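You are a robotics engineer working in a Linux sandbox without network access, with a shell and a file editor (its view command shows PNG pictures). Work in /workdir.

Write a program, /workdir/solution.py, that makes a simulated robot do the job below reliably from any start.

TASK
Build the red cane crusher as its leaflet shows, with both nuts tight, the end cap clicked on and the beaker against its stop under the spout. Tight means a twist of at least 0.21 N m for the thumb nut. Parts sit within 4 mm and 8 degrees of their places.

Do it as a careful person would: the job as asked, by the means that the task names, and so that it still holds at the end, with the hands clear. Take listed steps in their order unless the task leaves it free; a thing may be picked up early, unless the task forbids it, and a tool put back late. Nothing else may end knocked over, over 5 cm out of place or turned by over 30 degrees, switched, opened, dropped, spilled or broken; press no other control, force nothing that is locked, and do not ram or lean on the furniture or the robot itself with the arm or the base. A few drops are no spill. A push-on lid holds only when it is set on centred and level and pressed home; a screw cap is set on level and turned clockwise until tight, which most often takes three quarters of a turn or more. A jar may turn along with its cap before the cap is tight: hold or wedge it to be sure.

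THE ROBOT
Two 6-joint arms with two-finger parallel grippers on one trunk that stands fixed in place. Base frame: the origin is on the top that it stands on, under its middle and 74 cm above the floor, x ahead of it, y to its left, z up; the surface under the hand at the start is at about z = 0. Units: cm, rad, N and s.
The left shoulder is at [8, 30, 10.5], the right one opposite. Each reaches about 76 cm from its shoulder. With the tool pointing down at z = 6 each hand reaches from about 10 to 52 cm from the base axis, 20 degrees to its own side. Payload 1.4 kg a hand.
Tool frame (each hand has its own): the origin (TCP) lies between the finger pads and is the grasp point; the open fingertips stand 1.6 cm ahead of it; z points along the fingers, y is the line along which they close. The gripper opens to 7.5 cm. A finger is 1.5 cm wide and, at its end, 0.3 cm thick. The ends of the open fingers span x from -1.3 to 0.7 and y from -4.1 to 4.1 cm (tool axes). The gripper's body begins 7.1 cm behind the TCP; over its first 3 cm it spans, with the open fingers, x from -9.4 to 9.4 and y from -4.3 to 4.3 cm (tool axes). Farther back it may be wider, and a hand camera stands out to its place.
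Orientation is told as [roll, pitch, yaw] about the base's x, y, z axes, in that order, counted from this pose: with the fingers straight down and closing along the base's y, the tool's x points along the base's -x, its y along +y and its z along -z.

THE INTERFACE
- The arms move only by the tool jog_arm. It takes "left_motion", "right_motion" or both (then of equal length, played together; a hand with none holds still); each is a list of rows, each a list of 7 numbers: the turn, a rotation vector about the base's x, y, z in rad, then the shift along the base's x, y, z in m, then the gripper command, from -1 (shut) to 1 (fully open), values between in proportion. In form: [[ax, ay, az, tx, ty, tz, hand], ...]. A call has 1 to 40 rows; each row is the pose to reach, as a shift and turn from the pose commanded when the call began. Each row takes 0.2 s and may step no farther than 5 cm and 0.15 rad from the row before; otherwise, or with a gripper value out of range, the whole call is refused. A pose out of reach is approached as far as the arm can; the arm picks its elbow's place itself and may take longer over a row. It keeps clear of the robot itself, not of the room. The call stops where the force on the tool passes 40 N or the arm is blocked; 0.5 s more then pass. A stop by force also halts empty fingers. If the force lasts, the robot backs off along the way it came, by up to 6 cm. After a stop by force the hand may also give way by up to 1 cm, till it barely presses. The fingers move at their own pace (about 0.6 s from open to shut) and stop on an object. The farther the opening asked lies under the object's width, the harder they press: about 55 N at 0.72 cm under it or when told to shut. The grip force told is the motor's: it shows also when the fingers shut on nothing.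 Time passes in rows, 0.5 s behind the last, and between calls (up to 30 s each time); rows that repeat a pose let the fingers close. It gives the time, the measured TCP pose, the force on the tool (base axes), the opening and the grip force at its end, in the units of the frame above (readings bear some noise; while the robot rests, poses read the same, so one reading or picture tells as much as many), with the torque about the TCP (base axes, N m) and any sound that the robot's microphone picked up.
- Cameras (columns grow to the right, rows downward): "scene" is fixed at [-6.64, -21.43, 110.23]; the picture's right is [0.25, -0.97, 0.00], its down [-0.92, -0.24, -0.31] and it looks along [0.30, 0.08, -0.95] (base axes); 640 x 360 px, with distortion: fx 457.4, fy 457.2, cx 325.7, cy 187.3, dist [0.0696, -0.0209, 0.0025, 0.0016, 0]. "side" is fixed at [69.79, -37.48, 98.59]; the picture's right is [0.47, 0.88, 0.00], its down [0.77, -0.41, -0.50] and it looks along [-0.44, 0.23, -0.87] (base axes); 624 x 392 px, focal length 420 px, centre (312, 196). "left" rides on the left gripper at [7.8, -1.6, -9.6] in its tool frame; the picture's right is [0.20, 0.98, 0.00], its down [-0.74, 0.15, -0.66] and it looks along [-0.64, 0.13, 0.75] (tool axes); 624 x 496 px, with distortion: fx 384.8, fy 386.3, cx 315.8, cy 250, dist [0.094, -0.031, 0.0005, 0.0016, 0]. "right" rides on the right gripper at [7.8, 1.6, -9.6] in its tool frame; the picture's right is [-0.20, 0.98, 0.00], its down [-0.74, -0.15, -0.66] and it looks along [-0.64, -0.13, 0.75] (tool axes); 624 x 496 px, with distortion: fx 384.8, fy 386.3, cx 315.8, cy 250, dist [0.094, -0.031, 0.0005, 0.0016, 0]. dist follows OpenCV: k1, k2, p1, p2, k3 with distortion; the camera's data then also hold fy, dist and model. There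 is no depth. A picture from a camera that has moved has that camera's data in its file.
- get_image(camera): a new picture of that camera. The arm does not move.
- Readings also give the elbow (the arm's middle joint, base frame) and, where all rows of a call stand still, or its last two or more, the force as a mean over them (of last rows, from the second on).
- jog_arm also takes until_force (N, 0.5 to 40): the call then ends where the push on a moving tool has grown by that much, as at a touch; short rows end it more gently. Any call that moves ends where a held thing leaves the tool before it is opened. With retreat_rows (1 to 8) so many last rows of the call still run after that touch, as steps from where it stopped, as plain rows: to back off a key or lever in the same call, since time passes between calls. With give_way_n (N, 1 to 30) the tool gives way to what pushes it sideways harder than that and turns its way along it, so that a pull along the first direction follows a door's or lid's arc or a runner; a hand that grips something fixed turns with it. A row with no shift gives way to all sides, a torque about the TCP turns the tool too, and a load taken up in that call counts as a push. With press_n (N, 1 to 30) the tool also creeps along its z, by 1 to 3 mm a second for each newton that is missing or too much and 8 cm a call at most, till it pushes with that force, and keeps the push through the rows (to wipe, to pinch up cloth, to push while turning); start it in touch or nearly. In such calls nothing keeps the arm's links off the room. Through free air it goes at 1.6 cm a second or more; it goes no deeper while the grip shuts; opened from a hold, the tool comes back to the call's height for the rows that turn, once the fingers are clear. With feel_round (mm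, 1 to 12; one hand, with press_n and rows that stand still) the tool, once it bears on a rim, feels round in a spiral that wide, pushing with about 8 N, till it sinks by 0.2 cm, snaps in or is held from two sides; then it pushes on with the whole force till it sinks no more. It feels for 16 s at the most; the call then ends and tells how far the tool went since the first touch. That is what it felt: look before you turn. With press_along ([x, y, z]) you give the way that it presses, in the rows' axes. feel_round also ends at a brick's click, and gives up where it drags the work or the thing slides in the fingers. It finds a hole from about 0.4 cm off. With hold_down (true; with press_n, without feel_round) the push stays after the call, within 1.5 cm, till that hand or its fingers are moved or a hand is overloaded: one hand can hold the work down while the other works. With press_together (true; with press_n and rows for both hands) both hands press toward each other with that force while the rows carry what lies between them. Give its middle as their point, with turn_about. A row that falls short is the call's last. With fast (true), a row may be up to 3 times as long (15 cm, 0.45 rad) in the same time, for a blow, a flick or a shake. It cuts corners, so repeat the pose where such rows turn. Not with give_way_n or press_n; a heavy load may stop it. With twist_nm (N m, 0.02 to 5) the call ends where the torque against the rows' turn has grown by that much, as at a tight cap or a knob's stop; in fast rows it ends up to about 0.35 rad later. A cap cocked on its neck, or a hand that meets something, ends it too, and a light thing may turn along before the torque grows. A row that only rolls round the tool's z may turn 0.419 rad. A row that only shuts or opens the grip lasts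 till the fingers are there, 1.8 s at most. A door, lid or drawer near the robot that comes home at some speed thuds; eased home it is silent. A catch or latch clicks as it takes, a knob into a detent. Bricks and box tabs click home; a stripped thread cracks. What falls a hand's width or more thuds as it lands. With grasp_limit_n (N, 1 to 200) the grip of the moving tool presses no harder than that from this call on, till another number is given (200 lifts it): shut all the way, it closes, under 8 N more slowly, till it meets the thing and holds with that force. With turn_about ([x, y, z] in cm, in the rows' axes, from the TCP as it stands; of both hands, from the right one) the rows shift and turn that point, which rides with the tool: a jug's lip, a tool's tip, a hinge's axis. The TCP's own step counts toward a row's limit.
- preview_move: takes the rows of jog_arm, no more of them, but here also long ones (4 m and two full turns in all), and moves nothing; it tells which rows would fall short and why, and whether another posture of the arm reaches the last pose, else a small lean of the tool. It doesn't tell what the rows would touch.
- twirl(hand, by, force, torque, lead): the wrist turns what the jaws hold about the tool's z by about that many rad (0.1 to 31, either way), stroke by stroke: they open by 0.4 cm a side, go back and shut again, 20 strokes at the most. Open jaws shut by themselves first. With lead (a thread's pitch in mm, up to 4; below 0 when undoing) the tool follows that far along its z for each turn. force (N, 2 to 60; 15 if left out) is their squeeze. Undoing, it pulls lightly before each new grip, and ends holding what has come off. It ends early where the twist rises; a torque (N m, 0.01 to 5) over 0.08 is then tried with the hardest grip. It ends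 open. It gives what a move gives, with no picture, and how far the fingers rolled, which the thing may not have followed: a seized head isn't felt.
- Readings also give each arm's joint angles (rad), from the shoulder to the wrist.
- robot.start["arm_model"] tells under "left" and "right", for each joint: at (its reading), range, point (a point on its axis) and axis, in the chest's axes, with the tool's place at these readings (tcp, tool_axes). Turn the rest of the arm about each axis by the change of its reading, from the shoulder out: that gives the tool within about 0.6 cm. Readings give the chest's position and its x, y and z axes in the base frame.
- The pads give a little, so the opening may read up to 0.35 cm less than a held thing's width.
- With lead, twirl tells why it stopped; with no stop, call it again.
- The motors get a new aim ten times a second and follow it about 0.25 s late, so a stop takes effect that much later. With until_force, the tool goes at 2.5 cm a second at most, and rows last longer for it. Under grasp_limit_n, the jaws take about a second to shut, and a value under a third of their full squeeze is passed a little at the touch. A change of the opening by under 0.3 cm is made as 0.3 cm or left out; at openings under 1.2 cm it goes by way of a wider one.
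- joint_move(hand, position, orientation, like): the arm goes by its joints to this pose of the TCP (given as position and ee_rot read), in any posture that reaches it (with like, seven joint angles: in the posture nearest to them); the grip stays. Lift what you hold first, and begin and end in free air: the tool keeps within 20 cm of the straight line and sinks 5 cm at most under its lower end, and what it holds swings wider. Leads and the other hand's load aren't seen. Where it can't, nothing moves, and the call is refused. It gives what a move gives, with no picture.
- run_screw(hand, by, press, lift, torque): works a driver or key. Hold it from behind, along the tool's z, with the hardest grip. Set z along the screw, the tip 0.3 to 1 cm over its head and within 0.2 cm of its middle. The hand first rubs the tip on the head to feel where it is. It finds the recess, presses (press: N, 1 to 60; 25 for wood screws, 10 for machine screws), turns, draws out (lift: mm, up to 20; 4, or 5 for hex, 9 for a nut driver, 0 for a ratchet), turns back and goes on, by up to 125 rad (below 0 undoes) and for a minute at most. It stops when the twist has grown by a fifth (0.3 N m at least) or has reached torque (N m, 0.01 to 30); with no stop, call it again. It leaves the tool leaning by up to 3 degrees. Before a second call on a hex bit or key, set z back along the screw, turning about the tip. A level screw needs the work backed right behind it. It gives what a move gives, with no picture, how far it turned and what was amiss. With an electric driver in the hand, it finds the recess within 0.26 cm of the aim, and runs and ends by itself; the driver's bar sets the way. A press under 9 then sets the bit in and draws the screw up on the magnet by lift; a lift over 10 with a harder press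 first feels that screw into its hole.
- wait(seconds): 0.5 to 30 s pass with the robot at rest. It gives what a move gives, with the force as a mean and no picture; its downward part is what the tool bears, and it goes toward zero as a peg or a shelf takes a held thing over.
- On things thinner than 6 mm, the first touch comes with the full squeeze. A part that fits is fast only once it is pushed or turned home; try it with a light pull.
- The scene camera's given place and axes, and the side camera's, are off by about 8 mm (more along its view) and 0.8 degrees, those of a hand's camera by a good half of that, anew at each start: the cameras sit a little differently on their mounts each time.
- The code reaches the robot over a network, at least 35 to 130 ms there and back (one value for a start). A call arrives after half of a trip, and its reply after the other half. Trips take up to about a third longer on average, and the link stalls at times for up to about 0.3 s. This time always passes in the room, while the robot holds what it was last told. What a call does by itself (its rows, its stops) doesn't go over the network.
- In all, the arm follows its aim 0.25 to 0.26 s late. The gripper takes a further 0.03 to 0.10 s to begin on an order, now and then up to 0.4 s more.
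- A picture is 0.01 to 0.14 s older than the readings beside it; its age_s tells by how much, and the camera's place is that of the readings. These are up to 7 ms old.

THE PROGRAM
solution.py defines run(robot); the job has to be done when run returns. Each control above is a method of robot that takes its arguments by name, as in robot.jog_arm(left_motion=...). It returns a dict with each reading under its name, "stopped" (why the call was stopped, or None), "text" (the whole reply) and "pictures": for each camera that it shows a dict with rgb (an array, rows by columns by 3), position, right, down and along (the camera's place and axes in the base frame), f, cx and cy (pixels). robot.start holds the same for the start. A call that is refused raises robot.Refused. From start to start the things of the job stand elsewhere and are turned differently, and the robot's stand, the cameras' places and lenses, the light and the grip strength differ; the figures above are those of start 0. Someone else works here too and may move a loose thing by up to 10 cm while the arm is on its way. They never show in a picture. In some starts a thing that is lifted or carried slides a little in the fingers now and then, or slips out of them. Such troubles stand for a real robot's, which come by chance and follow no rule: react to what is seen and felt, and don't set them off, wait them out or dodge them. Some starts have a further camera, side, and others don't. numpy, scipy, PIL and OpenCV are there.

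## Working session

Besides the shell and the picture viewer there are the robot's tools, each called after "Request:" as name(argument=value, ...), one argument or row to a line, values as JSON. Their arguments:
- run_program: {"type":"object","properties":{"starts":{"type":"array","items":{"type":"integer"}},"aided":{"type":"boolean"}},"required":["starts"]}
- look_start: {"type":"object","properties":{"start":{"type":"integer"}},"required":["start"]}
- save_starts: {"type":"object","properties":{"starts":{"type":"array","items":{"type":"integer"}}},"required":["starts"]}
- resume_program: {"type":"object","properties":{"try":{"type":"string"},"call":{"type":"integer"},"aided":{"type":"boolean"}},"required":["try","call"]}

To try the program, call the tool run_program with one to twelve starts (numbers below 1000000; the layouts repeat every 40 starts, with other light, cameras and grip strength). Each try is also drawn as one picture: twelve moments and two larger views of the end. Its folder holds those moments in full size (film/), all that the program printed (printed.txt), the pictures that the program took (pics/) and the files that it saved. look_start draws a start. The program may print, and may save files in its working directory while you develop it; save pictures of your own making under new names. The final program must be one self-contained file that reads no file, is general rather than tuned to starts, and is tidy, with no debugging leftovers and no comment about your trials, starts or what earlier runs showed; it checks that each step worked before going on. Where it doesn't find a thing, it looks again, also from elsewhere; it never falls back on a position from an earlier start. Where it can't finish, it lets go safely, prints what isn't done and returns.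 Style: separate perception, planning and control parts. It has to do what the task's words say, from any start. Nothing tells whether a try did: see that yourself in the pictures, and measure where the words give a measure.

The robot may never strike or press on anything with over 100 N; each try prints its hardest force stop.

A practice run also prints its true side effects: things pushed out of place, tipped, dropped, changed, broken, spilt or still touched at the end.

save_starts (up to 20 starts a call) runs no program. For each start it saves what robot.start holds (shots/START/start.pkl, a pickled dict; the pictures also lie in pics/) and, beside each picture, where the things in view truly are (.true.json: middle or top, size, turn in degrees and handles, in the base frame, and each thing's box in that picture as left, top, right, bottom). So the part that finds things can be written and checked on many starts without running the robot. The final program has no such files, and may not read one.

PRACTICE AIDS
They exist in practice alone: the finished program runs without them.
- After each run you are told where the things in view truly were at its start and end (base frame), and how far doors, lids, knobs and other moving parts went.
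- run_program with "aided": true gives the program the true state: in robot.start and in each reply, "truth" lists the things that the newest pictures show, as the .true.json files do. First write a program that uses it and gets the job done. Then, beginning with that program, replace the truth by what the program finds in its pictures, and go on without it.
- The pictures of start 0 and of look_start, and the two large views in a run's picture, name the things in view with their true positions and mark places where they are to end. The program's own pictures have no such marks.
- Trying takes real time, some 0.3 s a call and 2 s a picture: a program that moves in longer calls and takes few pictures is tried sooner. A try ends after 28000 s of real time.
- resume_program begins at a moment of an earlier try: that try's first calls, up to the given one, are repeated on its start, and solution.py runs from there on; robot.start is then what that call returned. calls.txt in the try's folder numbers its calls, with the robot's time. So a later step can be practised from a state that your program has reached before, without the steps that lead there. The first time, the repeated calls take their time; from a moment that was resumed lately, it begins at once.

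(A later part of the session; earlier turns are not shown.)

```bash
cd /workdir && cat src/a_geom.py src/b_arm.py src/c_shape.py
```

```text
"""Builds the cane crusher with two arms. Units: cm, rad, N, s; poses are 4 x 4 matrices in the base frame."""
import functools
import itertools
from dataclasses import dataclass, field

import cv2
import numpy as np
from scipy import ndimage, sparse
from scipy.linalg import block_diag
from scipy.sparse.csgraph import connected_components
from scipy.spatial import ConvexHull
from scipy.spatial.transform import Rotation

X, Y, Z = np.eye(3)
DEG = np.pi / 180
HANDS = ("left", "right")


def log(*words):
    pass


def snap(*words):
    pass


class Trouble(Exception):
    """A step did not work."""


# ======================================================================================================================
# Geometry
# ======================================================================================================================

def norm(v, keep=False):
    length = np.sqrt(np.einsum("...i,...i", v, v))
    return length[..., None] if keep else length


def unit(v):
    v = np.asarray(v, float)
    return v / np.maximum(norm(v, True), 1e-12)


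def dot(a, b):
    return np.einsum("...i,...i", a, b)


def wrap(angle, period=2 * np.pi):
    return (angle + period / 2) % period - period / 2


def skew(v):
    m = np.zeros(v.shape + (3,))
    m[..., 0, 1], m[..., 0, 2], m[..., 1, 2] = -v[..., 2], v[..., 1], -v[..., 0]
    return m - np.swapaxes(m, -1, -2)


def rot(vector):
    """Rotation matrices of rotation vectors."""
    vector = np.asarray(vector, float)
    angle = norm(vector)[..., None, None]
    k = skew(unit(vector))
    return np.eye(3) + np.sin(angle) * k + (1 - np.cos(angle)) * (k @ k)


def rot_about(axis, angle):
    return rot(np.asarray(angle, float)[..., None] * axis)


def rotvec(matrix):
    return Rotation.from_matrix(matrix.reshape(-1, 3, 3)).as_rotvec().reshape(matrix.shape[:-1])


def rot_onto(a, b):
    """The least rotation that takes direction a to direction b."""
    axis = np.cross(a, b)
    return rot_about(unit(axis) if norm(axis) > 1e-9 else X, np.arctan2(norm(axis), a @ b))


def pose(position=(0, 0, 0), axes=np.eye(3)):
    position, axes = np.asarray(position, float), np.asarray(axes, float)
    t = np.zeros(np.broadcast(position[..., 0], axes[..., 0, 0]).shape + (4, 4))
    t[..., :3, :3], t[..., :3, 3], t[..., 3, 3] = axes, position, 1
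    return t


def inverse(t):
    axes = np.swapaxes(t[..., :3, :3], -1, -2)
    return pose(-(axes @ t[..., :3, 3:])[..., 0], axes)


def carry(t, points):
    """Points taken through one pose or many."""
    points = np.asarray(points, float)
    if points.ndim == 1:
        return t[..., :3, :3] @ points + t[..., :3, 3]
    return points @ np.swapaxes(t[..., :3, :3], -1, -2) + t[..., None, :3, 3]


def shifted(t, by):
    return pose(t[..., :3, 3] + by, t[..., :3, :3])


def nudged(t, step):
    """A pose turned about its own origin by step[:3] and shifted by step[3:]."""
    return pose(t[..., :3, 3] + step[..., 3:], rot(step[..., :3]) @ t[..., :3, :3])


def step_between(a, b):
    return np.concatenate([rotvec(b[..., :3, :3] @ np.swapaxes(a[..., :3, :3], -1, -2)),
                           b[..., :3, 3] - a[..., :3, 3]], -1)


def turn_about(point, axes):
    return pose(point - axes @ point, axes)


def yaw_of(t):
    return np.arctan2(t[1, 0], t[0, 0])


def heading(angle):
    angle = np.asarray(angle, float)
    return np.stack([np.cos(angle), np.sin(angle), 0 * angle], -1)


def lattice(*axes):
    return np.stack(np.meshgrid(*axes, indexing="ij"), -1).reshape(-1, len(axes))


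@dataclass
class Solid:
    """A box, or a cylinder along its z, with round bores along z given as (x, y, radius). A smooth one has no
    creases that show."""
    at: np.ndarray
    half: np.ndarray
    round: bool
    bores: tuple = ()
    smooth: bool = False

    def moved(self, t):
        return Solid(t @ self.at, self.half, self.round, self.bores, self.smooth)

    def distance(self, points):
        """Signed distance of points, the bores left aside."""
        p = (points - self.at[:3, 3]) @ self.at[:3, :3]
        if self.round:
            d = np.stack([np.hypot(p[..., 0], p[..., 1]), np.abs(p[..., 2])], -1) - self.half[1:]
        else:
            d = np.abs(p) - self.half
        return norm(np.maximum(d, 0)) + np.minimum(d.max(-1), 0)

    def holds(self, points):
        p = (points - self.at[:3, 3]) @ self.at[:3, :3]
        inside = self.distance(points) < 0
        for x, y, radius in self.bores:
            inside &= np.hypot(p[..., 0] - x, p[..., 1] - y) > radius
        return inside

    def span(self, eye, rays):
        """Where the rays eye + t * ray enter and leave the solid; they miss it where enter >= leave."""
        o, d = (eye - self.at[:3, 3]) @ self.at[:3, :3], rays @ self.at[:3, :3]
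        d = np.where(np.abs(d) < 1e-9, 1e-9, d)
        a, b = (-self.half - o) / d, (self.half - o) / d
        enter, leave = np.maximum.reduce(np.minimum(a, b).T.copy()), np.minimum.reduce(np.maximum(a, b).T.copy())
        if self.round:
            a, b = _circle_span(o[:2], d[:, :2], self.half[0])
            enter, leave = np.maximum(enter, a), np.minimum(leave, b)
        for x, y, radius in self.bores:
            a, b = _circle_span(o[:2] - (x, y), d[:, :2], radius)
            enter = np.where((a <= enter) & (enter < b), b, enter)
        return enter, leave


def _circle_span(origin, rays, radius):
    a = dot(rays, rays)
    middle = -(rays @ origin) / a
    half = np.sqrt(np.maximum(middle ** 2 - (origin @ origin - radius ** 2) / a, 0))
    return middle - half, middle + half


def tube(radius, z0, z1, bore=0.0, at=(0, 0), smooth=False):
    return Solid(pose((*at, (z0 + z1) / 2)), np.array([radius, radius, (z1 - z0) / 2]), True,
                 ((0, 0, bore),) if bore else (), smooth)


def block(xs, ys, zs, bores=(), smooth=False):
    ends = np.array([xs, ys, zs], float)
    return Solid(pose(ends.mean(1)), np.abs(ends[:, 1] - ends[:, 0]) / 2, False, tuple(bores), smooth)


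def rod(a, b, radius):
    a, b = np.array(a, float), np.array(b, float)
    return Solid(pose((a + b) / 2, rot_onto(Z, unit(b - a))), np.array([radius, radius, norm(b - a) / 2]), True)


def spin(angle):
    return pose(axes=rot_about(Z, angle))


# ======================================================================================================================
# The robot's build
# ======================================================================================================================

SIDE = {"left": 1, "right": -1}
OTHER = {"left": "right", "right": "left"}
JOINT_LOW = np.array([-2.2, -1.3, 0.5, -1.52, 0.3, -2.04])
JOINT_HIGH = np.array([2.0, 2.0, 3.0, 1.52, 2.84, 2.04])
LINK_STEPS = np.array([[2, 0, 0], [0, 0, 26.41], [-6, 0, 24.5], [0, 0, 7.4], [0, 0, 0], [4.4, 0, 16.63]])
LINK_MASSES = ((1, (0, 0, 13), 1.5), (2, (-3, 0, 12), 1.0), (3, (0, 0, 3.7), 0.45), (5, (0, 0, 6), 1.15))
TOOL_DOWN = np.diag([-1.0, 1.0, -1.0])
FULL_OPENING = 7.5
FINGER_TIP = 1.62
FINGER_EDGE = 0.8
# The finger, level by level along the tool's z: z, x of its slanted side, thickness.
FINGER = np.array([[-7.0, -9.3, 2.4], [-5.4, -9.3, 2.3], [-4.8, -7.5, 2.1], [-4.0, -5.8, 1.85], [-3.0, -4.5, 1.5],
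                   [-1.0, -2.6, 0.75], [0.0, -1.7, 0.55], [FINGER_TIP, -0.35, 0.22]])
TRUNK = [tube(5.3, -1, 8.5), rod((1, 0, 7), (-15, 0, 53), 2.2), tube(10, 52, 74, at=(-12, 0)),
         tube(4.2, -1, 8, at=(6, 30)), tube(4.2, -1, 8, at=(6, -30)),
         block((2.3, 9.7), (20, 40), (-1, 0.4)), block((2.3, 9.7), (-40, -20), (-1, 0.4)),
         block((-8, 4.5), (-23, 23), (-1, 12))]


class Arm:
    """An arm's kinematics. Its values tell how it differs from its drawing: the offsets of its joints' readings, the
    joints' sag per N m, and the steps of the camera's mount and of the arm's foot."""
    EXPECTED = np.r_[np.zeros(6), np.array([0, 0.08, 0.1, 0.3, 1.0, 0.5]) * DEG, np.zeros(12)]
    SPREAD = np.r_[np.array([0.3, 1.2, 1.2, 3, 2, 2, 0.01, 0.06, 0.06, 0.2, 0.4, 0.3, 0.6, 0.6, 0.6]) * DEG,
                   [0.4] * 3, np.array([0.4, 1.0, 0.3]) * DEG, 1.5, 0.5, 0.5]

    def __init__(self, hand):
        self.hand, self.side, self.values = hand, SIDE[hand], self.EXPECTED.copy()
        self.axes = np.array([-self.side * Z, Y, Y, Y, -self.side * X, -self.side * Z])

    def foot(self):
        return nudged(pose((6.0, 30.0 * self.side, 10.5)), self.values[18:])

    def mount(self):
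        """The camera's pose in the tool frame."""
        along = unit([-0.643, 0.1332 * self.side, 0.7543])
        right = unit(np.cross(along, Z))
        return nudged(pose((7.83, -1.62 * self.side, -9.65), np.c_[right, np.cross(along, right), along]),
                      self.values[12:18])

    def frames(self, q):
        """The frames of the six links, each at its joint, and of the tool: shape (..., 7, 4, 4)."""
        turns = rot((np.asarray(q) - [0, 0, 0, 0, np.pi / 2, 0])[..., None] * self.axes)
        foot = self.foot()
        frames, axes, origin = [], foot[:3, :3], foot[:3, 3]
        for j in range(6):
            axes = axes @ turns[..., j, :, :]
            frames.append(pose(origin, axes))
            origin = origin + axes @ LINK_STEPS[j]
        return np.stack(frames + [pose(origin, axes)], -3)

    def tool(self, q):
        return self.frames(q)[..., 6, :, :]

    def jacobian(self, q, point):
        """Turn (rows 0 to 2) and shift (rows 3 to 5) of a point that rides on the tool, for each joint."""
        frames = self.frames(q)[..., :6, :, :]
        axes = (frames[..., :3, :3] @ self.axes[..., None])[..., 0]
        return np.swapaxes(np.concatenate([axes, np.cross(axes, point[..., None, :] - frames[..., :3, 3])], -1), -1, -2)

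    def torques(self, q, load=0.0):
        """The torque (N m) about each joint of the arm's weight and of a load (kg) in its fingers."""
        frames = self.frames(q)
        axes = (frames[..., :6, :3, :3] @ self.axes[..., None])[..., 0]
        torques = np.zeros(np.shape(q))
        for link, middle, mass in LINK_MASSES + ((6, (0, 0, 0), load),):
            arms = carry(frames[..., link, :, :], middle)[..., None, :] - frames[..., :6, :3, 3]
            torques += dot(np.cross(arms, -0.0981 * mass * Z), axes) * (np.arange(6) <= link)
        return torques

    def joints_for(self, t):
        """The joints that give tool poses, elbow up; NaN where out of reach."""
        t = inverse(self.foot()) @ t
        x, z = t[..., :3, 0], t[..., :3, 2]
        wrist = t[..., :3, 3] - LINK_STEPS[5, 0] * x - LINK_STEPS[5, 2] * z
        azimuth = np.arctan2(wrist[..., 1], wrist[..., 0])
        out, across = heading(azimuth), heading(azimuth + np.pi / 2)
        link = unit(z - dot(z, across)[..., None] * across)
        fourth = wrist - LINK_STEPS[3, 2] * link
        radius, height = dot(fourth, out) - LINK_STEPS[0, 0], fourth[..., 2]
        upper, fore = norm(LINK_STEPS[1:3])
        cosine = (radius ** 2 + height ** 2 - upper ** 2 - fore ** 2) / (2 * upper * fore)
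        bend = np.arccos(np.where(np.abs(cosine) < 1, cosine, np.nan))
        q2 = np.arctan2(radius, height) - np.arctan2(fore * np.sin(bend), upper + fore * np.cos(bend))
        q3 = bend + np.arctan2(-LINK_STEPS[2, 0], LINK_STEPS[2, 2])
        q4 = wrap(np.arctan2(dot(link, out), link[..., 2]) - q2 - q3)
        q5 = np.arccos(np.clip(-self.side * dot(z, across), -1, 1))
        unrolled = np.cross(across, link)
        q6 = -self.side * np.arctan2(dot(np.cross(unrolled, x), z), dot(unrolled, x))
        return np.stack([-self.side * azimuth, q2, q3, q4, q5, q6], -1)

    def true_joints(self, read, load=0.0):
        return read + self.values[:6] + self.values[6:12] * self.torques(read, load)

    def read_joints(self, true, load=0.0):
        guess = true - self.values[:6]
        return guess + true - self.true_joints(guess, load)

    def room(self, q):
        """How far true postures are from the joints' ends and from the stretched elbow and wrist."""
        read = q - self.values[:6]
        return np.nan_to_num(np.minimum(read - JOINT_LOW, JOINT_HIGH - read).min(-1), nan=-1.0)

    def camera(self, read):
        """The camera's pose for read joints, and its step for a change of each of the values."""
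        true, foot = self.true_joints(read), self.foot()
        tool = self.tool(true)
        camera = tool @ self.mount()
        rates, by_foot = self.jacobian(true, camera[:3, 3]), np.eye(6)
        by_foot[3:, :3] = -skew(camera[:3, 3] - foot[:3, 3])
        return camera, np.c_[rates, rates * self.torques(read), np.kron(np.eye(2), tool[:3, :3]), by_foot]

    def balls(self, q, riding):
        """Middles and radii of balls that fill the arm, with the balls that ride on the tool first."""
        frames = self.frames(q)
        groups = [(6, riding)] + [(link, LINK_BALLS[link]) for link in (3, 2, 1)]
        return (np.concatenate([carry(frames[..., link, :, :], balls[:, :3]) for link, balls in groups], -2),
                np.concatenate([balls[:, 3] for _, balls in groups]))


def _finger_balls():
    balls, z = [], FINGER_TIP - 0.11
    while z > -6.5:
        back, thickness = (np.interp(z, FINGER[:, 0], FINGER[:, k]) for k in (1, 2))
        radius, pitch = thickness / 2, max(0.4, thickness * 0.75)
        first, last = back + 1.2 * radius, FINGER_EDGE - radius
        balls += [(x, radius, z, radius) for x in np.linspace(first, last, int(np.ceil((last - first) / pitch)) + 1)]
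        z -= pitch
    return np.array(balls)


def _row_of_balls(a, b, radius, count):
    return np.c_[np.linspace(a, b, count), np.full(count, radius)]


FINGER_BALLS = _finger_balls()
PALM_BALLS = np.c_[lattice(np.linspace(-8.2, -0.4, 5), np.linspace(-3.2, 3.2, 4), [-7.2]), np.full(20, 1.4)]
LINK_BALLS = {1: np.r_[_row_of_balls((0, 0, 0), (0, 0, 22), 3.6, 6), [[0, 0, 26.4, 4.8]]],
              2: np.r_[[[-5.5, 0, 3, 4.6]], _row_of_balls((-6, 0, 8), (-6, 0, 20), 3.4, 4), [[-6, 0, 24.5, 4.6]]],
              3: np.array([[-5.5, 0, 7.0, 3.5], [-8.0, 0, 7.4, 3.5]])}


def hand_balls(hand, opening):
    """Balls (x, y, z, radius) that fill the fingers, the gripper's body and the camera, in the tool frame."""
    finger = FINGER_BALLS + [0, opening / 2, 0, 0]
    across = -SIDE[hand] * 1.8
    return np.r_[finger, finger * [1, -1, 1, 1], PALM_BALLS, _row_of_balls((-4.4, 0, -10), (-4.4, 0, -17), 3.3, 4),
                 [[-8, 0, -9.3, 1.7]], _row_of_balls((0, 0.2 * across, -12), (7, across, -11), 0.9, 6),
                 [[9.0, across, -10.7, 2.0]]]


# ======================================================================================================================
# The kit
# ======================================================================================================================

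class Shape:
    """A part as solids: `rough` ones to keep clear of, `fine` ones whose edges are matched with pictures."""

    def __init__(self, fine, rough=None, rings=(), lines=(), pitch=0.16):
        """Further edges may be given: `rings` as (x, y, z, radius, outward z), `lines` as (a, b, outward)."""
        self.fine, self.rough, self.pitch = fine, rough or fine, pitch
        rows = np.concatenate([edge for solid in fine if not solid.smooth for edge in self._edges_of(solid)])
        turn = np.linspace(0, 2 * np.pi, 8, endpoint=False)[:, None] + np.pi / 8
        around = np.cos(turn) * rows[:, None, 6:9] + np.sin(turn) * np.cross(rows[:, 3:6], rows[:, 6:9])[:, None]
        free = ~np.any([solid.holds(rows[:, None, :3] + 0.04 * around) for solid in fine], 0)
        rows[:, 6:9] = unit((around * free[..., None]).sum(1))
        rows = [rows[np.isin(free.sum(1), (1, 2, 3, 5, 6, 7))]]
        for x, y, z, radius, outward in rings:
            rows.append(self._ring((x, y), radius, z))
            rows[-1][:, 6:9] = outward * Z
        self.sides = [(s, inverse(s.at), self._line(*(np.outer((-1, 1), Z) * s.half), X)) for s in fine if s.round]
        self.creases = np.concatenate(rows + [self._line(*np.array(line, float)) for line in lines])
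        points = self.creases[:, :3]
        self.middle = (points.min(0) + points.max(0)) / 2
        self.size = norm(points - self.middle).max()

    def _ring(self, middle, radius, z):
        count = max(14, int(2 * np.pi * radius / self.pitch))
        out = heading(np.arange(count) * 2 * np.pi / count)
        return np.c_[(*middle, z) + radius * out, np.cross(Z, out), out, np.full(count, 2 * np.pi * radius / count)]

    def _line(self, a, b, out):
        count = int(norm(b - a) / self.pitch + 0.013) + 1
        share = (np.arange(count)[:, None] + 0.5) / count
        return np.c_[a + (b - a) * share, np.tile([*unit(b - a), *out, norm(b - a) / count], (count, 1))]

    @staticmethod
    def _placed(rows, t):
        turned = (rows[:, :9].reshape(-1, 3) @ t[:3, :3].T).reshape(-1, 9)
        turned[:, :3] += t[:3, 3]
        return np.hstack([turned, rows[:, 9:]])

    def _edges_of(self, solid):
        circles = list(solid.bores) + [(0, 0, solid.half[0])] * solid.round
        edges = [self._ring((x, y), r, end * solid.half[2]) for x, y, r in circles for end in (-1, 1)]
        if not solid.round:
            for axis, a, b in itertools.product(range(3), (-1, 1), (-1, 1)):
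                ends = [np.roll([end, a, b], axis) * solid.half for end in (-1, 1)]
                edges.append(self._line(*ends, np.roll(Y, axis)))
        return [self._placed(rows, solid.at) for rows in edges]

    def edges(self, eye):
        """Rows (point, tangent, outward direction, length) of the creases and of the outlines seen from `eye`."""
        rows = [self.creases]
        for solid, into, line in self.sides:
            x, y, _ = carry(into, eye)
            swing = np.arccos(min(1.0, solid.half[0] / np.hypot(x, y)))
            for angle in np.arctan2(y, x) + np.array([-swing, swing]):
                side = line.copy()
                side[:, 6:8] = np.cos(angle), np.sin(angle)
                side[:, :2] = side[:, 6:8] * solid.half[0]
                rows.append(self._placed(side, solid.at))
        return np.concatenate(rows)


@dataclass(eq=False)
class Grip:
    """The fingers close across `width` about a point of a part, which then lies about `depth` ahead of the TCP. Where
    `past` is given, the fingertips reach just so far past that point along the part's axis, from its top and from its
    bottom."""
    point: tuple
    width: float
    depth: float = 1.0
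    past: tuple = None
    effort: float = 0.0
    turns: int = 24


@dataclass(eq=False)
class Kind:
    """A kind of part, with its z along its axis. `tints` are the colours that it shows, `rests` the tilts about its x
    in which it lies, and `fold` tells how often it repeats about its axis (0 if it is round). `puts` holds the tilts in
    which it may be let go on the table, each with the tilt that it then takes."""
    name: str
    shape: Shape
    tints: tuple = ()
    rests: tuple = (0,)
    fold: int = 0
    grips: tuple = ()
    puts: tuple = ((0, 0),)
    mass: float = 0.02

    def __post_init__(self):
        rim = np.concatenate([heading(np.arange(16) * np.pi / 8) + end * Z for end in (-1, 1)])
        self.hulls = [carry(s.at, (rim if s.round else lattice(*[(-1, 1)] * 3)) * s.half) for s in self.shape.rough]
        self.corners = np.concatenate(self.hulls)
        self.balls = np.concatenate([_balls_of(solid) for solid in self.shape.rough])
        self.centre = np.average([s.at[:3, 3] for s in self.shape.rough], 0, [s.half.prod() for s in self.shape.rough])

    def resting(self, axes, middle, level):
        """The pose in which the part, so turned, stands on a level with its middle over a point."""
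        origin = np.r_[middle[:2], 0] - axes @ self.shape.middle
        origin[2] = level - (self.corners @ axes[2]).min()
        return pose(origin, axes)


def _balls_of(solid):
    radius = min(solid.half.min(), 1.2)
    counts = np.ceil(2 * (solid.half - radius) / max(radius, 0.6) - 0.01).astype(int) + 1
    points = lattice(*[np.linspace(radius - half, half - radius, n) for half, n in zip(solid.half, counts)])
    if solid.round:
        points[:, :2] *= np.abs(points[:, :2]).max(1, keepdims=True) / np.maximum(norm(points[:, :2], True), 1e-9)
    return np.c_[carry(solid.at, points), np.full(len(points), 1.15 * radius)]


SOCKETS = ((-3.1, 1.55), (3.1, 1.55), (0.0, 4.85))
STUDS = ((-8.2, 3.2), (8.2, 3.2))
BOARD_TOP, BASE_TOP, TRAY_FLOOR, SOCKET_TOP, STUD_TOP = 1.2, 1.6, 8.0, 9.2, 18.6
PLATE_TOP, THREAD = 17.1, 0.75
STOP_MIDDLE = np.array([0.0, -5.62, 0.0])


def _base_shape():
    fine = [block((-11.5, 11.5), (-9, 9), (0, BASE_TOP)), block((-7, 7), (0.45, 5.95), (BASE_TOP, 7)),
            block((-10.5, 10.5), (-1.3, 7.7), (7, TRAY_FLOOR)), block((-1.3, 1.3), (-4, -1.3), (7.7, 7.95)),
            block((-10.5, 10.5), (7.4, 7.7), (TRAY_FLOOR, 8.7))]
    for side in (-1, 1):
        fine += [block((10.2 * side, 10.5 * side), (-1.3, 7.4), (TRAY_FLOOR, 8.7)),
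                 block((1.0 * side, 10.2 * side), (-1.3, -1.0), (TRAY_FLOOR, 8.7)),
                 block((1.1 * side, 1.3 * side), (-4, -1.3), (7.95, 8.2))]
    fine += [tube(0.4, TRAY_FLOOR, STUD_TOP, at=at) for at in STUDS]
    fine += [tube(1.41, TRAY_FLOOR, SOCKET_TOP, 0.92, at) for at in SOCKETS]
    stop = [block((2.63, 2.93), (-1.18, 1.18), (BASE_TOP, 2.35)).moved(pose(STOP_MIDDLE) @ spin(k * np.pi / 4))
            for k in range(5)]
    return Shape(fine, fine + stop, pitch=0.3)


def _roll_shape(top):
    return Shape([tube(0.59, 0, 1.5), tube(2.14, 1.5, 7.4), tube(0.59, 7.4, top)], pitch=0.2)


def _gear_shape():
    tooth = np.array([[1.82, -0.29, 0], [2.2, -0.23, 0], [2.55, -0.09, 0]])
    outline = np.concatenate([carry(spin(k * np.pi / 6), np.r_[tooth, tooth[::-1] * [1, -1, 1]]) for k in range(12)])
    sides = list(zip(outline, np.roll(outline, -1, 0)))
    teeth = [block((1.7, 2.45), (-0.15, 0.15), (0, 1), smooth=True).moved(spin(k * np.pi / 6)) for k in range(12)]
    return Shape([tube(1.2, 1, 2, 0.63), tube(1.82, 0, 1, 0.63, smooth=True)] + teeth,
                 [tube(1.2, 1, 2), tube(2.55, 0, 1)], rings=[(0, 0, 0, 0.6, -1)],
                 lines=[(a, b, unit(np.cross(b - a, Z))) for a, b in sides] + [(a + Z, b + Z, Z) for a, b in sides])


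def _crank_shape():
    end = (8.8, 0)
    arm = [tube(1.3, 0, 2, 0.62), block((1, 8.8), (-0.73, 0.73), (0.4, 1.3)), tube(1, 0, 1.6, at=end)]
    handle = [tube(r, z0, z1, at=end, smooth=True) for r, z0, z1 in ((0.85, 1.6, 2.8), (1.1, 2.8, 5.4), (1, 5.4, 6.25))]
    return Shape(arm + handle, arm + [tube(1.15, 1.6, 6.6, at=end)], rings=[(*end, 6.6, 0.6, 1)], pitch=0.2)


def _plate_shape():
    holes = [(x, y - 3.2, 0.46) for x, y in STUDS] + [(x, y - 3.2, 0.93) for x, y in SOCKETS]
    return Shape([block((-10, 10), (-3, 3), (0, 0.8), holes)], pitch=0.2)


def _stand_shape():
    """A leaflet's stand: the card leans towards +x, over the foot sheet, on two gussets."""
    lean = pose(axes=rot_about(Y, 25.3 * DEG))
    card, sheet = block((0, 0.3), (-21.1, 21.1), (0, 29.6)).moved(lean), block((0, 17.2), (-21.1, 21.1), (0, 0.25))
    tip, top = np.array([16.1, 0, 0.25]), carry(lean, (0.3, 0, 23))
    slope = pose(tip, rot_onto(Z, unit(top - tip)))
    gussets = [block((-deep, 0), (y - 0.15, y + 0.15), (low, high)).moved(slope)
               for y in (-12.7, 12.7) for deep, low, high in ((13, -1, 9), (8.5, 9, 15), (4, 15, 21.4))]
    return Shape([card, sheet], [card, sheet] + gussets, pitch=0.5,
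                 lines=[(top + y * Y, tip + y * Y, unit([1, 0, 0.3])) for y in (-12.7, 12.7)])


BASE = Kind("base", _base_shape())
BUSH = Kind("bush", Shape([tube(0.87, 0, 1.1, 0.63), tube(1.25, 1.1, 1.55, 0.63, smooth=True),
                           tube(1.25, 1.1, 1.7, 0.78)], [tube(0.87, 0, 1.1), tube(1.25, 1.1, 1.7)]),
            ("brass",), (0, 180, 71, 90), 0,
            [Grip((0, 0, 1.4), 2.5, past=(0.68, 0.18)), Grip((0, 0, 0.45), 1.74, past=(0.3, 0.5), effort=0.2)],
            ((0, 0), (71, 71), (103, 71)))
SHORT_ROLL = Kind("short roll", _roll_shape(11.3), ("grey", "black", "busy"), (0, 90), 0,
                  [Grip((0, 0, 5.0), 4.28, 0.0), Grip((0, 0, 6.4), 4.28, 0.4), Grip((0, 0, 9.3), 1.18, 0.0, effort=0.3)],
                  ((90, 90),), 0.3)
LONG_ROLL = Kind("long roll", _roll_shape(14.4), SHORT_ROLL.tints, (0, 90), 0,
                 SHORT_ROLL.grips + [Grip((0, 0, 12.0), 1.18, 0.4, effort=0.4)], ((90, 90),), 0.3)
SLEEVE = Kind("sleeve", Shape([tube(0.94, 0, 8.3, 0.55)]), ("black",), (0, 90), 0,
              [Grip((0, 0, 6.6), 1.88, 0.4), Grip((0, 0, 4.2), 1.88)], ((0, 0), (90, 90)), 0.03)
PLATE = Kind("top plate", _plate_shape(), ("red",), (0,), 1, [Grip((0, 0, 0.4), 6.0, past=(0.65, 0.65), turns=2)],
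             mass=0.17)
NUT = Kind("thumb nut", Shape([tube(0.87, 0, 0.5, 0.5), tube(1.47, 0.5, 1.5, 0.42)]), ("brass",), (0, 90, 55, 180), 0,
           [Grip((0, 0, 1.0), 2.9, past=(0.65, 0.35))], ((0, 0), (20, 0), (90, 90), (103, 90)))
GEAR = Kind("gear", _gear_shape(), ("black",), (0, 180, 24, 150), 12, [Grip((0, 0, 1.6), 2.4, past=(0.5, 0.3))],
            ((0, 0), (30, 0), (90, 90)), 0.03)
CRANK = Kind("crank", _crank_shape(), ("grey",), (0, 80, -80), 1,
             [Grip((0, 0, 1.3), 2.6, past=(0.9, 0.5)), Grip((8.8, 0, 4.2), 2.2, effort=6.0)], mass=0.06)
CAP = Kind("end cap", Shape([tube(1.2, 0, 1.25)], [tube(1.2, 0, 1.6)], rings=[(0, 0, 0, 0.66, -1)]), ("black",),
           (0, 180, 90), 0, [Grip((0, 0, 0.75), 2.4, past=(0.5, 0.55))], ((0, 0), (20, 0), (90, 90), (103, 90)))
BEAKER = Kind("beaker", Shape([tube(2.52, 0, 0.2, smooth=True), tube(2.52, 0, 4.8, 2.37)], [tube(2.52, 0, 4.8)],
                              pitch=0.25), ("grey",), (0, 25, 90), 0, [Grip((0, 0, 3.4), 5.04, 0.4)],
              ((0, 0), (20, 0), (90, 90)))
TILE = block((-14, 14), (-14, 14), (0, BOARD_TOP))
BOARDS = {1: Shape([TILE] + [tube(1.6, BOARD_TOP, 2.9, 0.66, (9.05, y)) for y in (-8.5, 0, 8.5)], pitch=0.3),
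          -1: Shape([TILE], [TILE] + [block((6.3, 13.7), (y - 0.5, y + 0.5), (1.2, 2.2)) for y in (-5, 5)], pitch=0.3)}
STAND = _stand_shape()


@dataclass(eq=False)
class Seat:
    """A part's place in the base's frame, to which it comes from the direction `out`. On its way it enters or passes
    something at each of the distances in `gates`, and it falls the last `drop` on its own. `shaft` is the seat of the
    roll over whose shaft it goes."""
    kind: Kind
    place: tuple
    gates: tuple
    drop: float = 0.0
    shaft: "Seat" = None
    out: tuple = (0, 0, 1)


ROLL_SEATS = [Seat(kind, (*at, 8.3), (1.5,)) for kind, at in zip((LONG_ROLL, SHORT_ROLL, SHORT_ROLL), SOCKETS[::-1])]


def _on_shaft(kind, roll, z, gates=(), drop=0.0):
    top = roll.place[2] + roll.kind.corners[:, 2].max()
    return Seat(kind, (*roll.place[:2], z), (top - z, *gates), drop, roll)


SEATS = ([Seat(BUSH, (*roll.place[:2], 8.1), (1.1,), 0.45) for roll in ROLL_SEATS] + ROLL_SEATS
         + [Seat(SLEEVE, (*at, TRAY_FLOOR), (STUD_TOP - TRAY_FLOOR,)) for at in STUDS]
         + [Seat(PLATE, (0, 3.2, 16.3), (6.4, 3.3, 2.3))]
         + [_on_shaft(BUSH, roll, 16.0, (1.1,), 0.45) for roll in ROLL_SEATS]
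         + [Seat(NUT, (*at, PLATE_TOP + THREAD), (STUD_TOP - PLATE_TOP - THREAD,)) for at in STUDS]
         + [_on_shaft(GEAR, roll, 17.7, (1.0,) * (roll.kind is SHORT_ROLL)) for roll in ROLL_SEATS]
         + [_on_shaft(CRANK, ROLL_SEATS[0], 19.7), _on_shaft(CAP, ROLL_SEATS[0], 21.7),
            Seat(BEAKER, (0, -5.6, BASE_TOP + 0.1), (1.3,), out=(0, -0.995, 0.1))])
COUNTS = {seat.kind: sum(other.kind is seat.kind for other in SEATS) for seat in SEATS}
```

```bash
cd /workdir && cat src/d_sight.py src/e_calib.py
```

```text
# ======================================================================================================================
# Perception: matching shapes with pictures
# ======================================================================================================================

BORDER = 50


def doubt(turn, shift):
    """A covariance of a pose from the spreads of its turn and of its shift."""
    return np.diag(np.r_[np.ones(3) * turn, np.ones(3) * shift] ** 2)


@dataclass(eq=False)
class Frame:
    """An uncertain pose, told in its parent's frame."""
    at: np.ndarray
    cov: np.ndarray
    parent: "Frame" = None

    def world(self):
        return self.parent.world() @ self.at if self.parent else self.at

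    def chain(self):
        return [self] + (self.parent.chain() if self.parent else [])


def sample(image, pixels):
    flat = pixels.reshape(len(pixels), -1, 2).astype(np.float32)
    values = cv2.remap(image, flat, None, cv2.INTER_LINEAR, borderMode=cv2.BORDER_REPLICATE)
    return values.reshape(pixels.shape[:-1] + image.shape[2:])


class Picture:
    """A picture with its lens, its camera's frame and the balls of the robot that may hide things in it."""

    def __init__(self, shot, hand, read, frame, robot_balls):
        self.rgb, self.hand, self.read, self.frame, self.robot_balls = shot["rgb"], hand, read, frame, robot_balls
        self.focal = np.array([shot["f"], shot.get("fy", shot["f"])])
        self.centre = np.array([shot["cx"], shot["cy"]])
        self.dist = np.array(shot.get("dist", np.zeros(5)), float)
        self.size = np.array(self.rgb.shape[1::-1])
        self.tints = self._tones = self._ridges = None

    def eye(self):
        return self.frame.world()[:3, 3]

    def project(self, points):
        """Pixels and depths of points."""
        local = carry(inverse(self.frame.world()), np.reshape(points, (-1, 3))).reshape(np.shape(points))
        x, y = np.moveaxis(np.clip(local[..., :2] / np.maximum(local[..., 2:], 0.5), -1.4, 1.4), -1, 0)
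        k1, k2, p1, p2, k3 = self.dist
        r2 = x * x + y * y
        gain = 1 + r2 * (k1 + r2 * (k2 + r2 * k3))
        bent = np.stack([x * gain + 2 * p1 * x * y + p2 * (r2 + 2 * x * x),
                         y * gain + 2 * p2 * x * y + p1 * (r2 + 2 * y * y)], -1)
        return bent * self.focal + self.centre, local[..., 2]

    def slopes(self, pixels):
        """x / z and y / z in the camera's frame for pixels."""
        lens = np.array([[self.focal[0], 0, self.centre[0]], [0, self.focal[1], self.centre[1]], [0, 0, 1]])
        return cv2.undistortPoints(np.array(pixels, float).reshape(-1, 1, 2), lens, self.dist)[:, 0]

    def on_level(self, pixels, z):
        """Where the rays of pixels meet the level z."""
        rays = np.c_[self.slopes(pixels), np.ones(len(pixels))] @ self.frame.world()[:3, :3].T
        return self.eye() + rays * ((z - self.eye()[2]) / np.minimum(rays[:, 2:], -1e-3))

    def faces(self, point, size=0.0):
        """Whether a ball may lie in the picture."""
        pixel, depth = self.project(point)
        return 3 < depth < 75 and np.all(np.abs(pixel - self.size / 2) < self.size / 2 + size * self.focal / depth)

    def shows(self, points, border=4, pad=0.18):
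        """Which points lie in the picture and not behind the robot."""
        pixels, depth = self.project(points)
        seen = (depth > 3) & np.all((pixels > border) & (pixels < self.size - 1 - border), -1)
        if seen.any():
            balls, radii = self.robot_balls[0] - self.eye(), self.robot_balls[1] + pad
            rays = points[seen] - self.eye()
            near = in_the_way(balls, radii, rays) & (norm(balls) > radii + 2.3)
            along = unit(rays) @ balls[near].T
            seen[seen] = ~np.any((dot(balls[near], balls[near]) - along ** 2 < radii[near] ** 2) & (along > 0)
                                 & (along < norm(rays, True)), 1)
        return seen

    def clear_of_robot(self, pad=5):
        """A mask of the pixels that do not show the robot."""
        mask = np.full(self.rgb.shape[:2], 255, np.uint8)
        middles, radii = self.robot_balls
        pixels, depths = self.project(middles)
        ranges = norm(middles - self.eye())
        for k in np.flatnonzero((depths > 0.55 * ranges) & (ranges > radii + 2.5)):
            size = self.focal[0] * radii[k] / depths[k] * (1 + ranges[k] / depths[k]) / 2
            cv2.circle(mask, pixels[k].astype(int), int(size + pad), 0, -1)
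        return mask

    def tones(self):
        """Log brightness and two log colour ratios, smoothed."""
        if self._tones is None:
            mix = np.array([[0.3, 0.5, 0.2], [1.3, -1.3, 0.0], [0.45, 0.45, -0.9]], np.float32)
            tones = np.log(self.rgb.astype(np.float32) + 22) @ mix.T
            self._tones = cv2.GaussianBlur(tones, (0, 0), 0.8)
        return self._tones

    def ridges(self):
        """Each pixel's edge as a vector at twice its angle, of a length that levels off at one; with a border."""
        if self._ridges is None:
            gx, gy = (cv2.Scharr(self.tones(), cv2.CV_32F, d, 1 - d, scale=1 / 32) for d in (1, 0))
            xx, yy, xy = (cv2.GaussianBlur(dot(a, b), (0, 0), 0.7) for a, b in ((gx, gx), (gy, gy), (gx, gy)))
            floor = max(0.022 ** 2, 3 * np.percentile((xx + yy)[::4, ::4], 30))
            around = cv2.GaussianBlur(xx + yy, (0, 0), 2.5)
            ridges = np.dstack([xx - yy, 2 * xy]) / (floor + 0.6 * (xx + yy) + 0.6 * around)[..., None]
            self._ridges = np.pad(ridges.astype(np.float32), [(BORDER, BORDER)] * 2 + [(0, 0)])
        return self._ridges

    def hues(self):
        """Warmth, reddishness and log brightness."""
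        mix = np.array([[1, 0, -1], [1, -2, 1], [0.3, 0.5, 0.2]], np.float32)
        return np.log(cv2.GaussianBlur(self.rgb, (0, 0), 1.0).astype(np.float32) + 12) @ mix.T

    def forget(self):
        self.tints = self._tones = self._ridges = None


def in_the_way(middles, radii, rays):
    """Which balls may meet any of the rays; all are told from the eye."""
    sight = rays.mean(0)
    share = np.clip(middles @ sight / (sight @ sight), 0, 1)
    return norm(middles - share[:, None] * sight) < radii + norm(rays - sight).max()


def unhidden(points, eye, solids):
    """Which points no solid hides from the eye."""
    seen, rays = np.ones(len(points), bool), points - eye
    if len(points) and len(solids):
        middles, halves = np.array([s.at[:3, 3] for s in solids]), np.array([s.half for s in solids])
        for solid in itertools.compress(solids, in_the_way(middles - eye, norm(halves), rays)):
            enter, leave = solid.span(eye, rays)
            seen &= ~((enter < leave - 1e-6) & (enter < 1) & (leave > 0))
    return seen


class Outline:
    """The edges of a shape that a picture should show."""

    def __init__(self, picture, shape, frame, screens=()):
        self.picture, self.frame = picture, frame
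        at = frame.world()
        eye = carry(inverse(at), picture.eye())
        rows = shape.edges(eye)
        stride = max(1, int(2.5 * norm(eye - shape.middle) / picture.focal[0] / shape.pitch))
        rows = rows[::stride]
        rows = rows[unhidden(rows[:, :3] + 0.025 * rows[:, 6:9], eye, shape.fine)]
        whole = len(rows)
        points = carry(at, rows[:, :3] + 0.025 * rows[:, 6:9])
        seen = picture.shows(points)
        seen[seen] = unhidden(points[seen], picture.eye(), screens)
        self.rows, self.share = rows[seen], seen.sum() / max(whole, 1)
        self.stride = stride

    def lay(self):
        """Points, pixels, normals in the picture and weights of the edge samples, as the frames stand now."""
        at = self.frame.world()
        points = carry(at, self.rows[:, :3])
        pixels, _ = self.picture.project(points)
        along = (self.picture.project(points + 0.01 * self.rows[:, 3:6] @ at[:3, :3].T)[0] - pixels) / 0.01
        weights = np.minimum(1.0, norm(along) * self.rows[:, 9] * self.stride / 4)
        return points, pixels, unit(along)[:, ::-1] * [1, -1], weights

    def scores(self, reach=0, step=1):
        """The summed edge response for each shift in the picture, on a square of `reach` steps, and the weight."""
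        _, pixels, normals, weights = self.lay()
        if not len(pixels):
            return np.zeros((2 * reach + 1,) * 2, np.float32), 0.0
        twice = (np.c_[normals[:, 0] ** 2 - normals[:, 1] ** 2, 2 * normals.prod(1)] * weights[:, None])
        if not reach:
            return np.sum(sample(self.picture.ridges(), pixels[None] + BORDER)[0] * twice, keepdims=True), weights.sum()
        span = 2 * reach * step + 1
        windows = np.lib.stride_tricks.sliding_window_view(self.picture.ridges(), (span, span), (0, 1))
        columns, rows = np.round(np.clip(pixels, 0, self.picture.size - 1)).astype(int).T + BORDER - reach * step
        found = windows[..., ::step, ::step][rows, columns]
        return np.einsum("nkab,nk->ab", found, twice.astype(np.float32)), weights.sum()

    def misses(self, reach):
        """Points, normals and weights of the samples, with how many pixels off the nearest good edge lies. Beyond a
        reach of 3 pixels the outline is matched as a whole."""
        points, pixels, normals, weights = self.lay()
        if reach > 3:
            shifts = lattice(*[np.arange(-reach, reach + 1)] * 2)[:, ::-1]
            scores, weight = self.scores(reach)
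            merit = cv2.GaussianBlur(scores, (0, 0), 0.7).ravel() * (1 - 0.15 * dot(shifts, shifts) / reach ** 2)
            return points, normals, weights * np.clip(merit.max() / (weight + 2), 0, 1), normals @ shifts[merit.argmax()]
        steps = np.arange(-reach - 1.0, reach + 1.25, 0.5)
        line = pixels[:, None] + steps[:, None] * normals[:, None]
        aside = 1.2 * normals[:, None, ::-1] * [1, -1]
        tones = sum(sample(self.picture.tones(), line + k * aside) for k in (-1, 0, 1)) / 3
        slope, steps = norm(tones[:, 2:] - tones[:, :-2]), steps[1:-1]
        peak = (slope[:, 1:-1] >= slope[:, :-2]) & (slope[:, 1:-1] > slope[:, 2:])
        merit = peak * np.sqrt(slope[:, 1:-1]) * np.exp(-0.8 * (steps[1:-1] / reach) ** 2)
        row, k = np.arange(len(points)), merit.argmax(1) + 1
        before, top, after = (slope[row, k + d] for d in (-1, 0, 1))
        miss = steps[k] + 0.25 * (after - before) / np.maximum(2 * top - before - after, 1e-6)
        return points, normals, weights * peak.any(1) * top ** 2 / (top ** 2 + 0.025 ** 2), np.clip(miss, -9, 9)

    def pulls(self, points, normals):
        """For each frame on which the samples depend, how its step moves them along their normals (pixels)."""
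        camera = self.picture.frame.world()
        local = carry(inverse(camera), points)
        rate = np.c_[normals, -dot(normals, local[:, :2]) / local[:, 2]] * self.picture.focal[0] / local[:, 2:]
        rate = rate @ camera[:3, :3].T
        mine, cameras = self.frame.chain(), self.picture.frame.chain()
        for frame in mine + cameras:
            sign = (frame in mine) - (frame in cameras)
            if sign:
                axes = frame.parent.world()[:3, :3] if frame.parent else np.eye(3)
                yield frame, sign * np.c_[np.cross(points - frame.world()[:3, 3], rate) @ axes, rate @ axes]


def agreement(outlines):
    """How well outlines lie on edges, from about 0 to 1, and how much edge there is to tell by."""
    total, weight = np.sum([(0.0, 0.0)] + [(s[0, 0], w) for s, w in (o.scores() for o in outlines)], 0)
    return total / (weight + 2), weight


def edge_terms(outlines, frames, reach):
    """For all edge samples: how each step of the frames moves them, their weights and their misses."""
    terms = []
    for outline in outlines:
        points, normals, weights, misses = outline.misses(reach)
        rates = np.zeros((len(points), len(frames), 6))
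        for frame, pull in outline.pulls(points, normals):
            if frame in frames:
                rates[:, frames.index(frame)] = pull
        terms.append((rates.reshape(len(points), -1), weights / (1 + weights.sum() / 150), misses))
    return (np.concatenate(column) for column in zip(*terms))


def settle(outlines, priors=None, reaches=(3, 2.5, 2, 1.6, 1.6), keep=True):
    """Moves the frames so that the outlines lie on edges. With `keep`, what was learnt goes into their covariances."""
    outlines = [o for o in outlines if len(o.rows) > 3]
    frames = list(dict.fromkeys(f for o in outlines for f in o.frame.chain() + o.picture.frame.chain()))
    frames = [f for f in frames if f.cov is not None]
    if not frames:
        return
    priors = {f: (priors or {}).get(f, f.at) for f in frames}
    stiffness = block_diag(*[np.linalg.inv(f.cov) for f in frames])
    for reach in reaches:
        rates, weights, misses = edge_terms(outlines, frames, reach)
        back = stiffness @ np.concatenate([step_between(f.at, priors[f]) for f in frames])
        step = np.zeros(len(back))
        for width in (0.6, 0.4, 0.3):
            trusted = rates.T * (weights / (1 + ((misses - rates @ step) / (width * reach)) ** 2) ** 1.5)
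            knowledge = stiffness + trusted @ rates
            step = np.linalg.solve(knowledge, back + trusted @ misses)
        for frame, move in zip(frames, step.reshape(-1, 6)):
            frame.at = nudged(frame.at, move)
    if keep:
        cov = np.linalg.inv(knowledge).reshape(len(frames), 6, len(frames), 6)
        for k, frame in enumerate(frames):
            frame.cov = cov[k, :, k]


def seek(shape, at, pictures, shifts, screens=()):
    """The shift of a pose at which a shape's edges best meet the pictures': (evidence, shifted pose)."""
    middle, frame, total = carry(at, shape.middle), Frame(at, None), np.zeros(len(shifts))
    for picture in pictures:
        pixels = picture.project(np.r_[[middle], middle + shifts])[0]
        offsets = pixels[1:] - pixels[0]
        step = 1 if np.abs(offsets).max() < 14 else 2
        reach = int(min(np.abs(offsets).max() + 2, BORDER) / step)
        scores, weight = Outline(picture, shape, frame, screens).scores(reach, step)
        total += sample((cv2.dilate(scores, None) + scores) / 2, (offsets / step + reach)[None])[0] - 0.2 * weight
    return total.max(), shifted(at, shifts[total.argmax()])


# ======================================================================================================================
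# Perception: calibrating the arms by the pictures of their cameras
# ======================================================================================================================

def find_features(picture):
    """Slopes and descriptors of the picture's keypoints that do not lie on the robot."""
    grey = cv2.cvtColor(picture.rgb, cv2.COLOR_RGB2GRAY)
    keys, marks = cv2.SIFT_create(1300, contrastThreshold=0.015).detectAndCompute(grey, picture.clear_of_robot())
    if len(keys) < 10:
        return np.zeros((0, 2)), np.zeros((0, 128), np.float32)
    return picture.slopes(np.array([key.pt for key in keys]) - 0.25), np.sqrt(marks / marks.sum(1, keepdims=True))


def find_tracks(pictures):
    """Sightings of points that three pictures or more share: picture numbers, point numbers and slopes."""
    features = [find_features(picture) for picture in pictures]
    first = np.cumsum([0] + [len(slopes) for slopes, _ in features])
    sights = [picture.frame.world()[:3, 2] for picture in pictures]
    links = [np.zeros((0, 2), int)]
    for a, b in itertools.combinations(range(len(pictures)), 2):
        if sights[a] @ sights[b] < 0.5 or min(len(features[a][0]), len(features[b][0])) < 15:
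            continue
        apart = 2 - 2 * features[a][1] @ features[b][1].T
        mine, theirs = np.arange(len(apart)), apart.argmin(1)
        least, mutual = apart[mine, theirs], apart.argmin(0)[theirs] == mine
        apart[mine, theirs] = 4
        pairs = np.c_[mine, theirs][mutual & (least < 0.6 * apart.min(1))]
        if len(pairs) >= 15:
            _, kept = cv2.findEssentialMat(features[a][0][pairs[:, 0]], features[b][0][pairs[:, 1]], np.eye(3),
                                           cv2.USAC_MAGSAC, 0.999, 0.002)
            if kept is not None and kept.sum() >= 15:
                links.append(pairs[kept[:, 0] > 0] + first[[a, b]])
    links = np.concatenate(links)
    _, track = connected_components(sparse.coo_matrix((np.ones(len(links)), links.T), (first[-1],) * 2), False)
    view = np.repeat(np.arange(len(pictures)), np.diff(first))
    views_of = np.bincount(np.unique(np.c_[track, view], axis=0)[:, 0])
    kept = ((np.bincount(track) == views_of) & (views_of >= 3))[track]
    return view[kept], np.unique(track[kept], return_inverse=True)[1], np.concatenate([f[0] for f in features])[kept]


def summed(index, values, count):
    """The sums of the values that share an index."""
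    pick = sparse.csr_matrix((np.ones(len(index)), (index, np.arange(len(index)))), (count, len(index)))
    return (pick @ values.reshape(len(index), -1)).reshape((count,) + values.shape[1:])


class Calibration:
    """Fits the arms' values, each picture's small stray from them and the points seen, all to the pictures."""
    STRAY = np.r_[[0.12 * DEG] * 3, [0.05] * 3]

    def __init__(self, arms, pictures):
        self.arms, self.pictures = arms, pictures
        self.view, self.point, self.slopes = find_tracks(pictures)
        if len(self.view) < 500:
            raise Trouble("too few features to calibrate the arms by")
        self.count = self.point.max() + 1
        self.strays = np.zeros((len(pictures), 6))
        self._place_cameras()
        for k in range(26):
            if k in (0, 4, 8, 14):
                self._triangulate()
            self._improve(max(0.5, 25 * 0.8 ** k))

    def anchor(self, marks, reaches):
        """Ties the fit to shapes that stand level at known heights. `marks` holds (shape, frame, prior pose)."""
        for before, reach in zip((np.inf, *reaches), reaches):
            if before > 3:
                outlines = [Outline(picture, shape, frame) for picture in self.pictures for shape, frame, _ in marks
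                            if picture.faces(carry(frame.at, shape.middle), shape.size)]
                outlines = [outline for outline in outlines if outline.share > 0.25]
            self._improve(0.5, outlines, {frame: prior for _, frame, prior in marks}, reach)

    def _place_cameras(self):
        modelled = [self.arms[picture.hand].camera(picture.read) for picture in self.pictures]
        self.cameras = nudged(np.array([camera for camera, _ in modelled]), self.strays)
        self.chain = np.c_[np.concatenate([np.kron(np.eye(2)[HANDS.index(picture.hand)], rates)
                                           for picture, (_, rates) in zip(self.pictures, modelled)]),
                           np.eye(self.strays.size)]
        for picture, camera in zip(self.pictures, self.cameras):
            picture.frame.at = camera

    def _triangulate(self):
        cameras = self.cameras[self.view]
        rays = unit((cameras[:, :3, :3] @ np.c_[self.slopes, np.ones(len(self.view))][..., None])[..., 0])
        across = np.eye(3) - 0.997 * rays[:, :, None] * rays[:, None]
        aims = across @ (cameras[:, :3, 3] + 60 * rays)[..., None]
        self.points = np.linalg.solve(*(summed(self.point, a, self.count) for a in (across, aims)))[..., 0]

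    def _from_points(self, width):
        """The normal equations of the cameras' steps, and how the points follow such steps."""
        views, axes = len(self.cameras), self.cameras[self.view, :3, :3]
        offsets = self.points[self.point] - self.cameras[self.view, :3, 3]
        local = (offsets[:, None] @ axes)[:, 0]
        depth = np.maximum(local[:, 2:], 3)
        miss = self.slopes - local[:, :2] / depth
        spread = 1 + dot(miss, miss) / (2 * width) ** 2
        weight = ((local[:, 2] > 3) / width ** 2 / spread ** 2)[:, None, None]
        by_point = np.concatenate([np.broadcast_to(np.eye(2), (len(miss), 2, 2)), (miss - self.slopes)[..., None]], 2)
        by_point = by_point / depth[..., None] @ np.swapaxes(axes, 1, 2)
        by_camera = np.concatenate([by_point @ skew(offsets), -by_point], 2)
        point_t, camera_t = (weight * np.swapaxes(a, 1, 2) for a in (by_point, by_camera))
        firm = summed(self.point, point_t @ by_point, self.count)
        self.sure = (np.linalg.eigvalsh(firm)[:, 0] > 0.3 ** -2) & (np.bincount(self.point, spread < 2) >= 3)
        self.support = np.bincount(self.view, spread < 2, views)
        firm += np.eye(3) * (30 / (norm(self.points - (25, 0, 25)) + 20) ** 2)[:, None, None]
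        pull = summed(self.point, point_t @ miss[..., None], self.count).ravel()
        loose = sparse.bsr_matrix((np.linalg.inv(firm), np.arange(self.count), np.arange(self.count + 1))).tocsr()
        ties = sparse.bsr_matrix((camera_t @ by_point, self.point, np.searchsorted(self.view, np.arange(views + 1))),
                                 (6 * views, 3 * self.count)).tocsr()
        matrix = (sparse.block_diag(summed(self.view, camera_t @ by_camera, views)) - ties @ loose @ ties.T).toarray()
        vector = summed(self.view, camera_t @ miss[..., None], views).ravel() - ties @ (loose @ pull)
        return matrix, vector, lambda step: (loose @ (pull - ties.T @ step)).reshape(-1, 3)

    def _improve(self, width, outlines=(), priors=None, reach=2.0):
        matrix, vector, follow = self._from_points(width / self.pictures[0].focal[0])
        marks, arms = list(priors or ()), [self.arms[hand] for hand in HANDS]
        matrix, vector = np.pad(matrix, (0, 6 * len(marks))), np.pad(vector, (0, 6 * len(marks)))
        if outlines:
            rates, weights, misses = edge_terms(outlines, [p.frame for p in self.pictures] + marks, reach)
            trusted = rates.T * (3 * weights / (1 + (misses / (0.5 * reach)) ** 2) ** 1.5)
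            matrix, vector = matrix + trusted @ rates, vector + trusted @ misses
        chain = block_diag(self.chain, np.eye(6 * len(marks)))
        spreads = np.r_[Arm.SPREAD, Arm.SPREAD, np.hypot(self.STRAY, 0.5 * self.strays).ravel()]
        stiffness = block_diag(np.diag(spreads ** -2.0), *[np.linalg.inv(mark.cov) for mark in marks])
        back = np.concatenate([m.EXPECTED - m.values for m in arms] + [-self.strays.ravel()]
                              + [step_between(mark.at, priors[mark]) for mark in marks])
        step = np.linalg.solve(chain.T @ matrix @ chain + stiffness, chain.T @ vector + stiffness @ back)
        size, ends = len(Arm.EXPECTED), self.chain.shape[1]
        for k, arm in enumerate(arms):
            arm.values += step[k * size:(k + 1) * size]
        for mark, move in zip(marks, step[ends:].reshape(-1, 6)):
            mark.at = nudged(mark.at, move)
        self.strays += step[2 * size:ends].reshape(-1, 6)
        self.points += follow(self.chain @ step[:ends])
        self._place_cameras()
```

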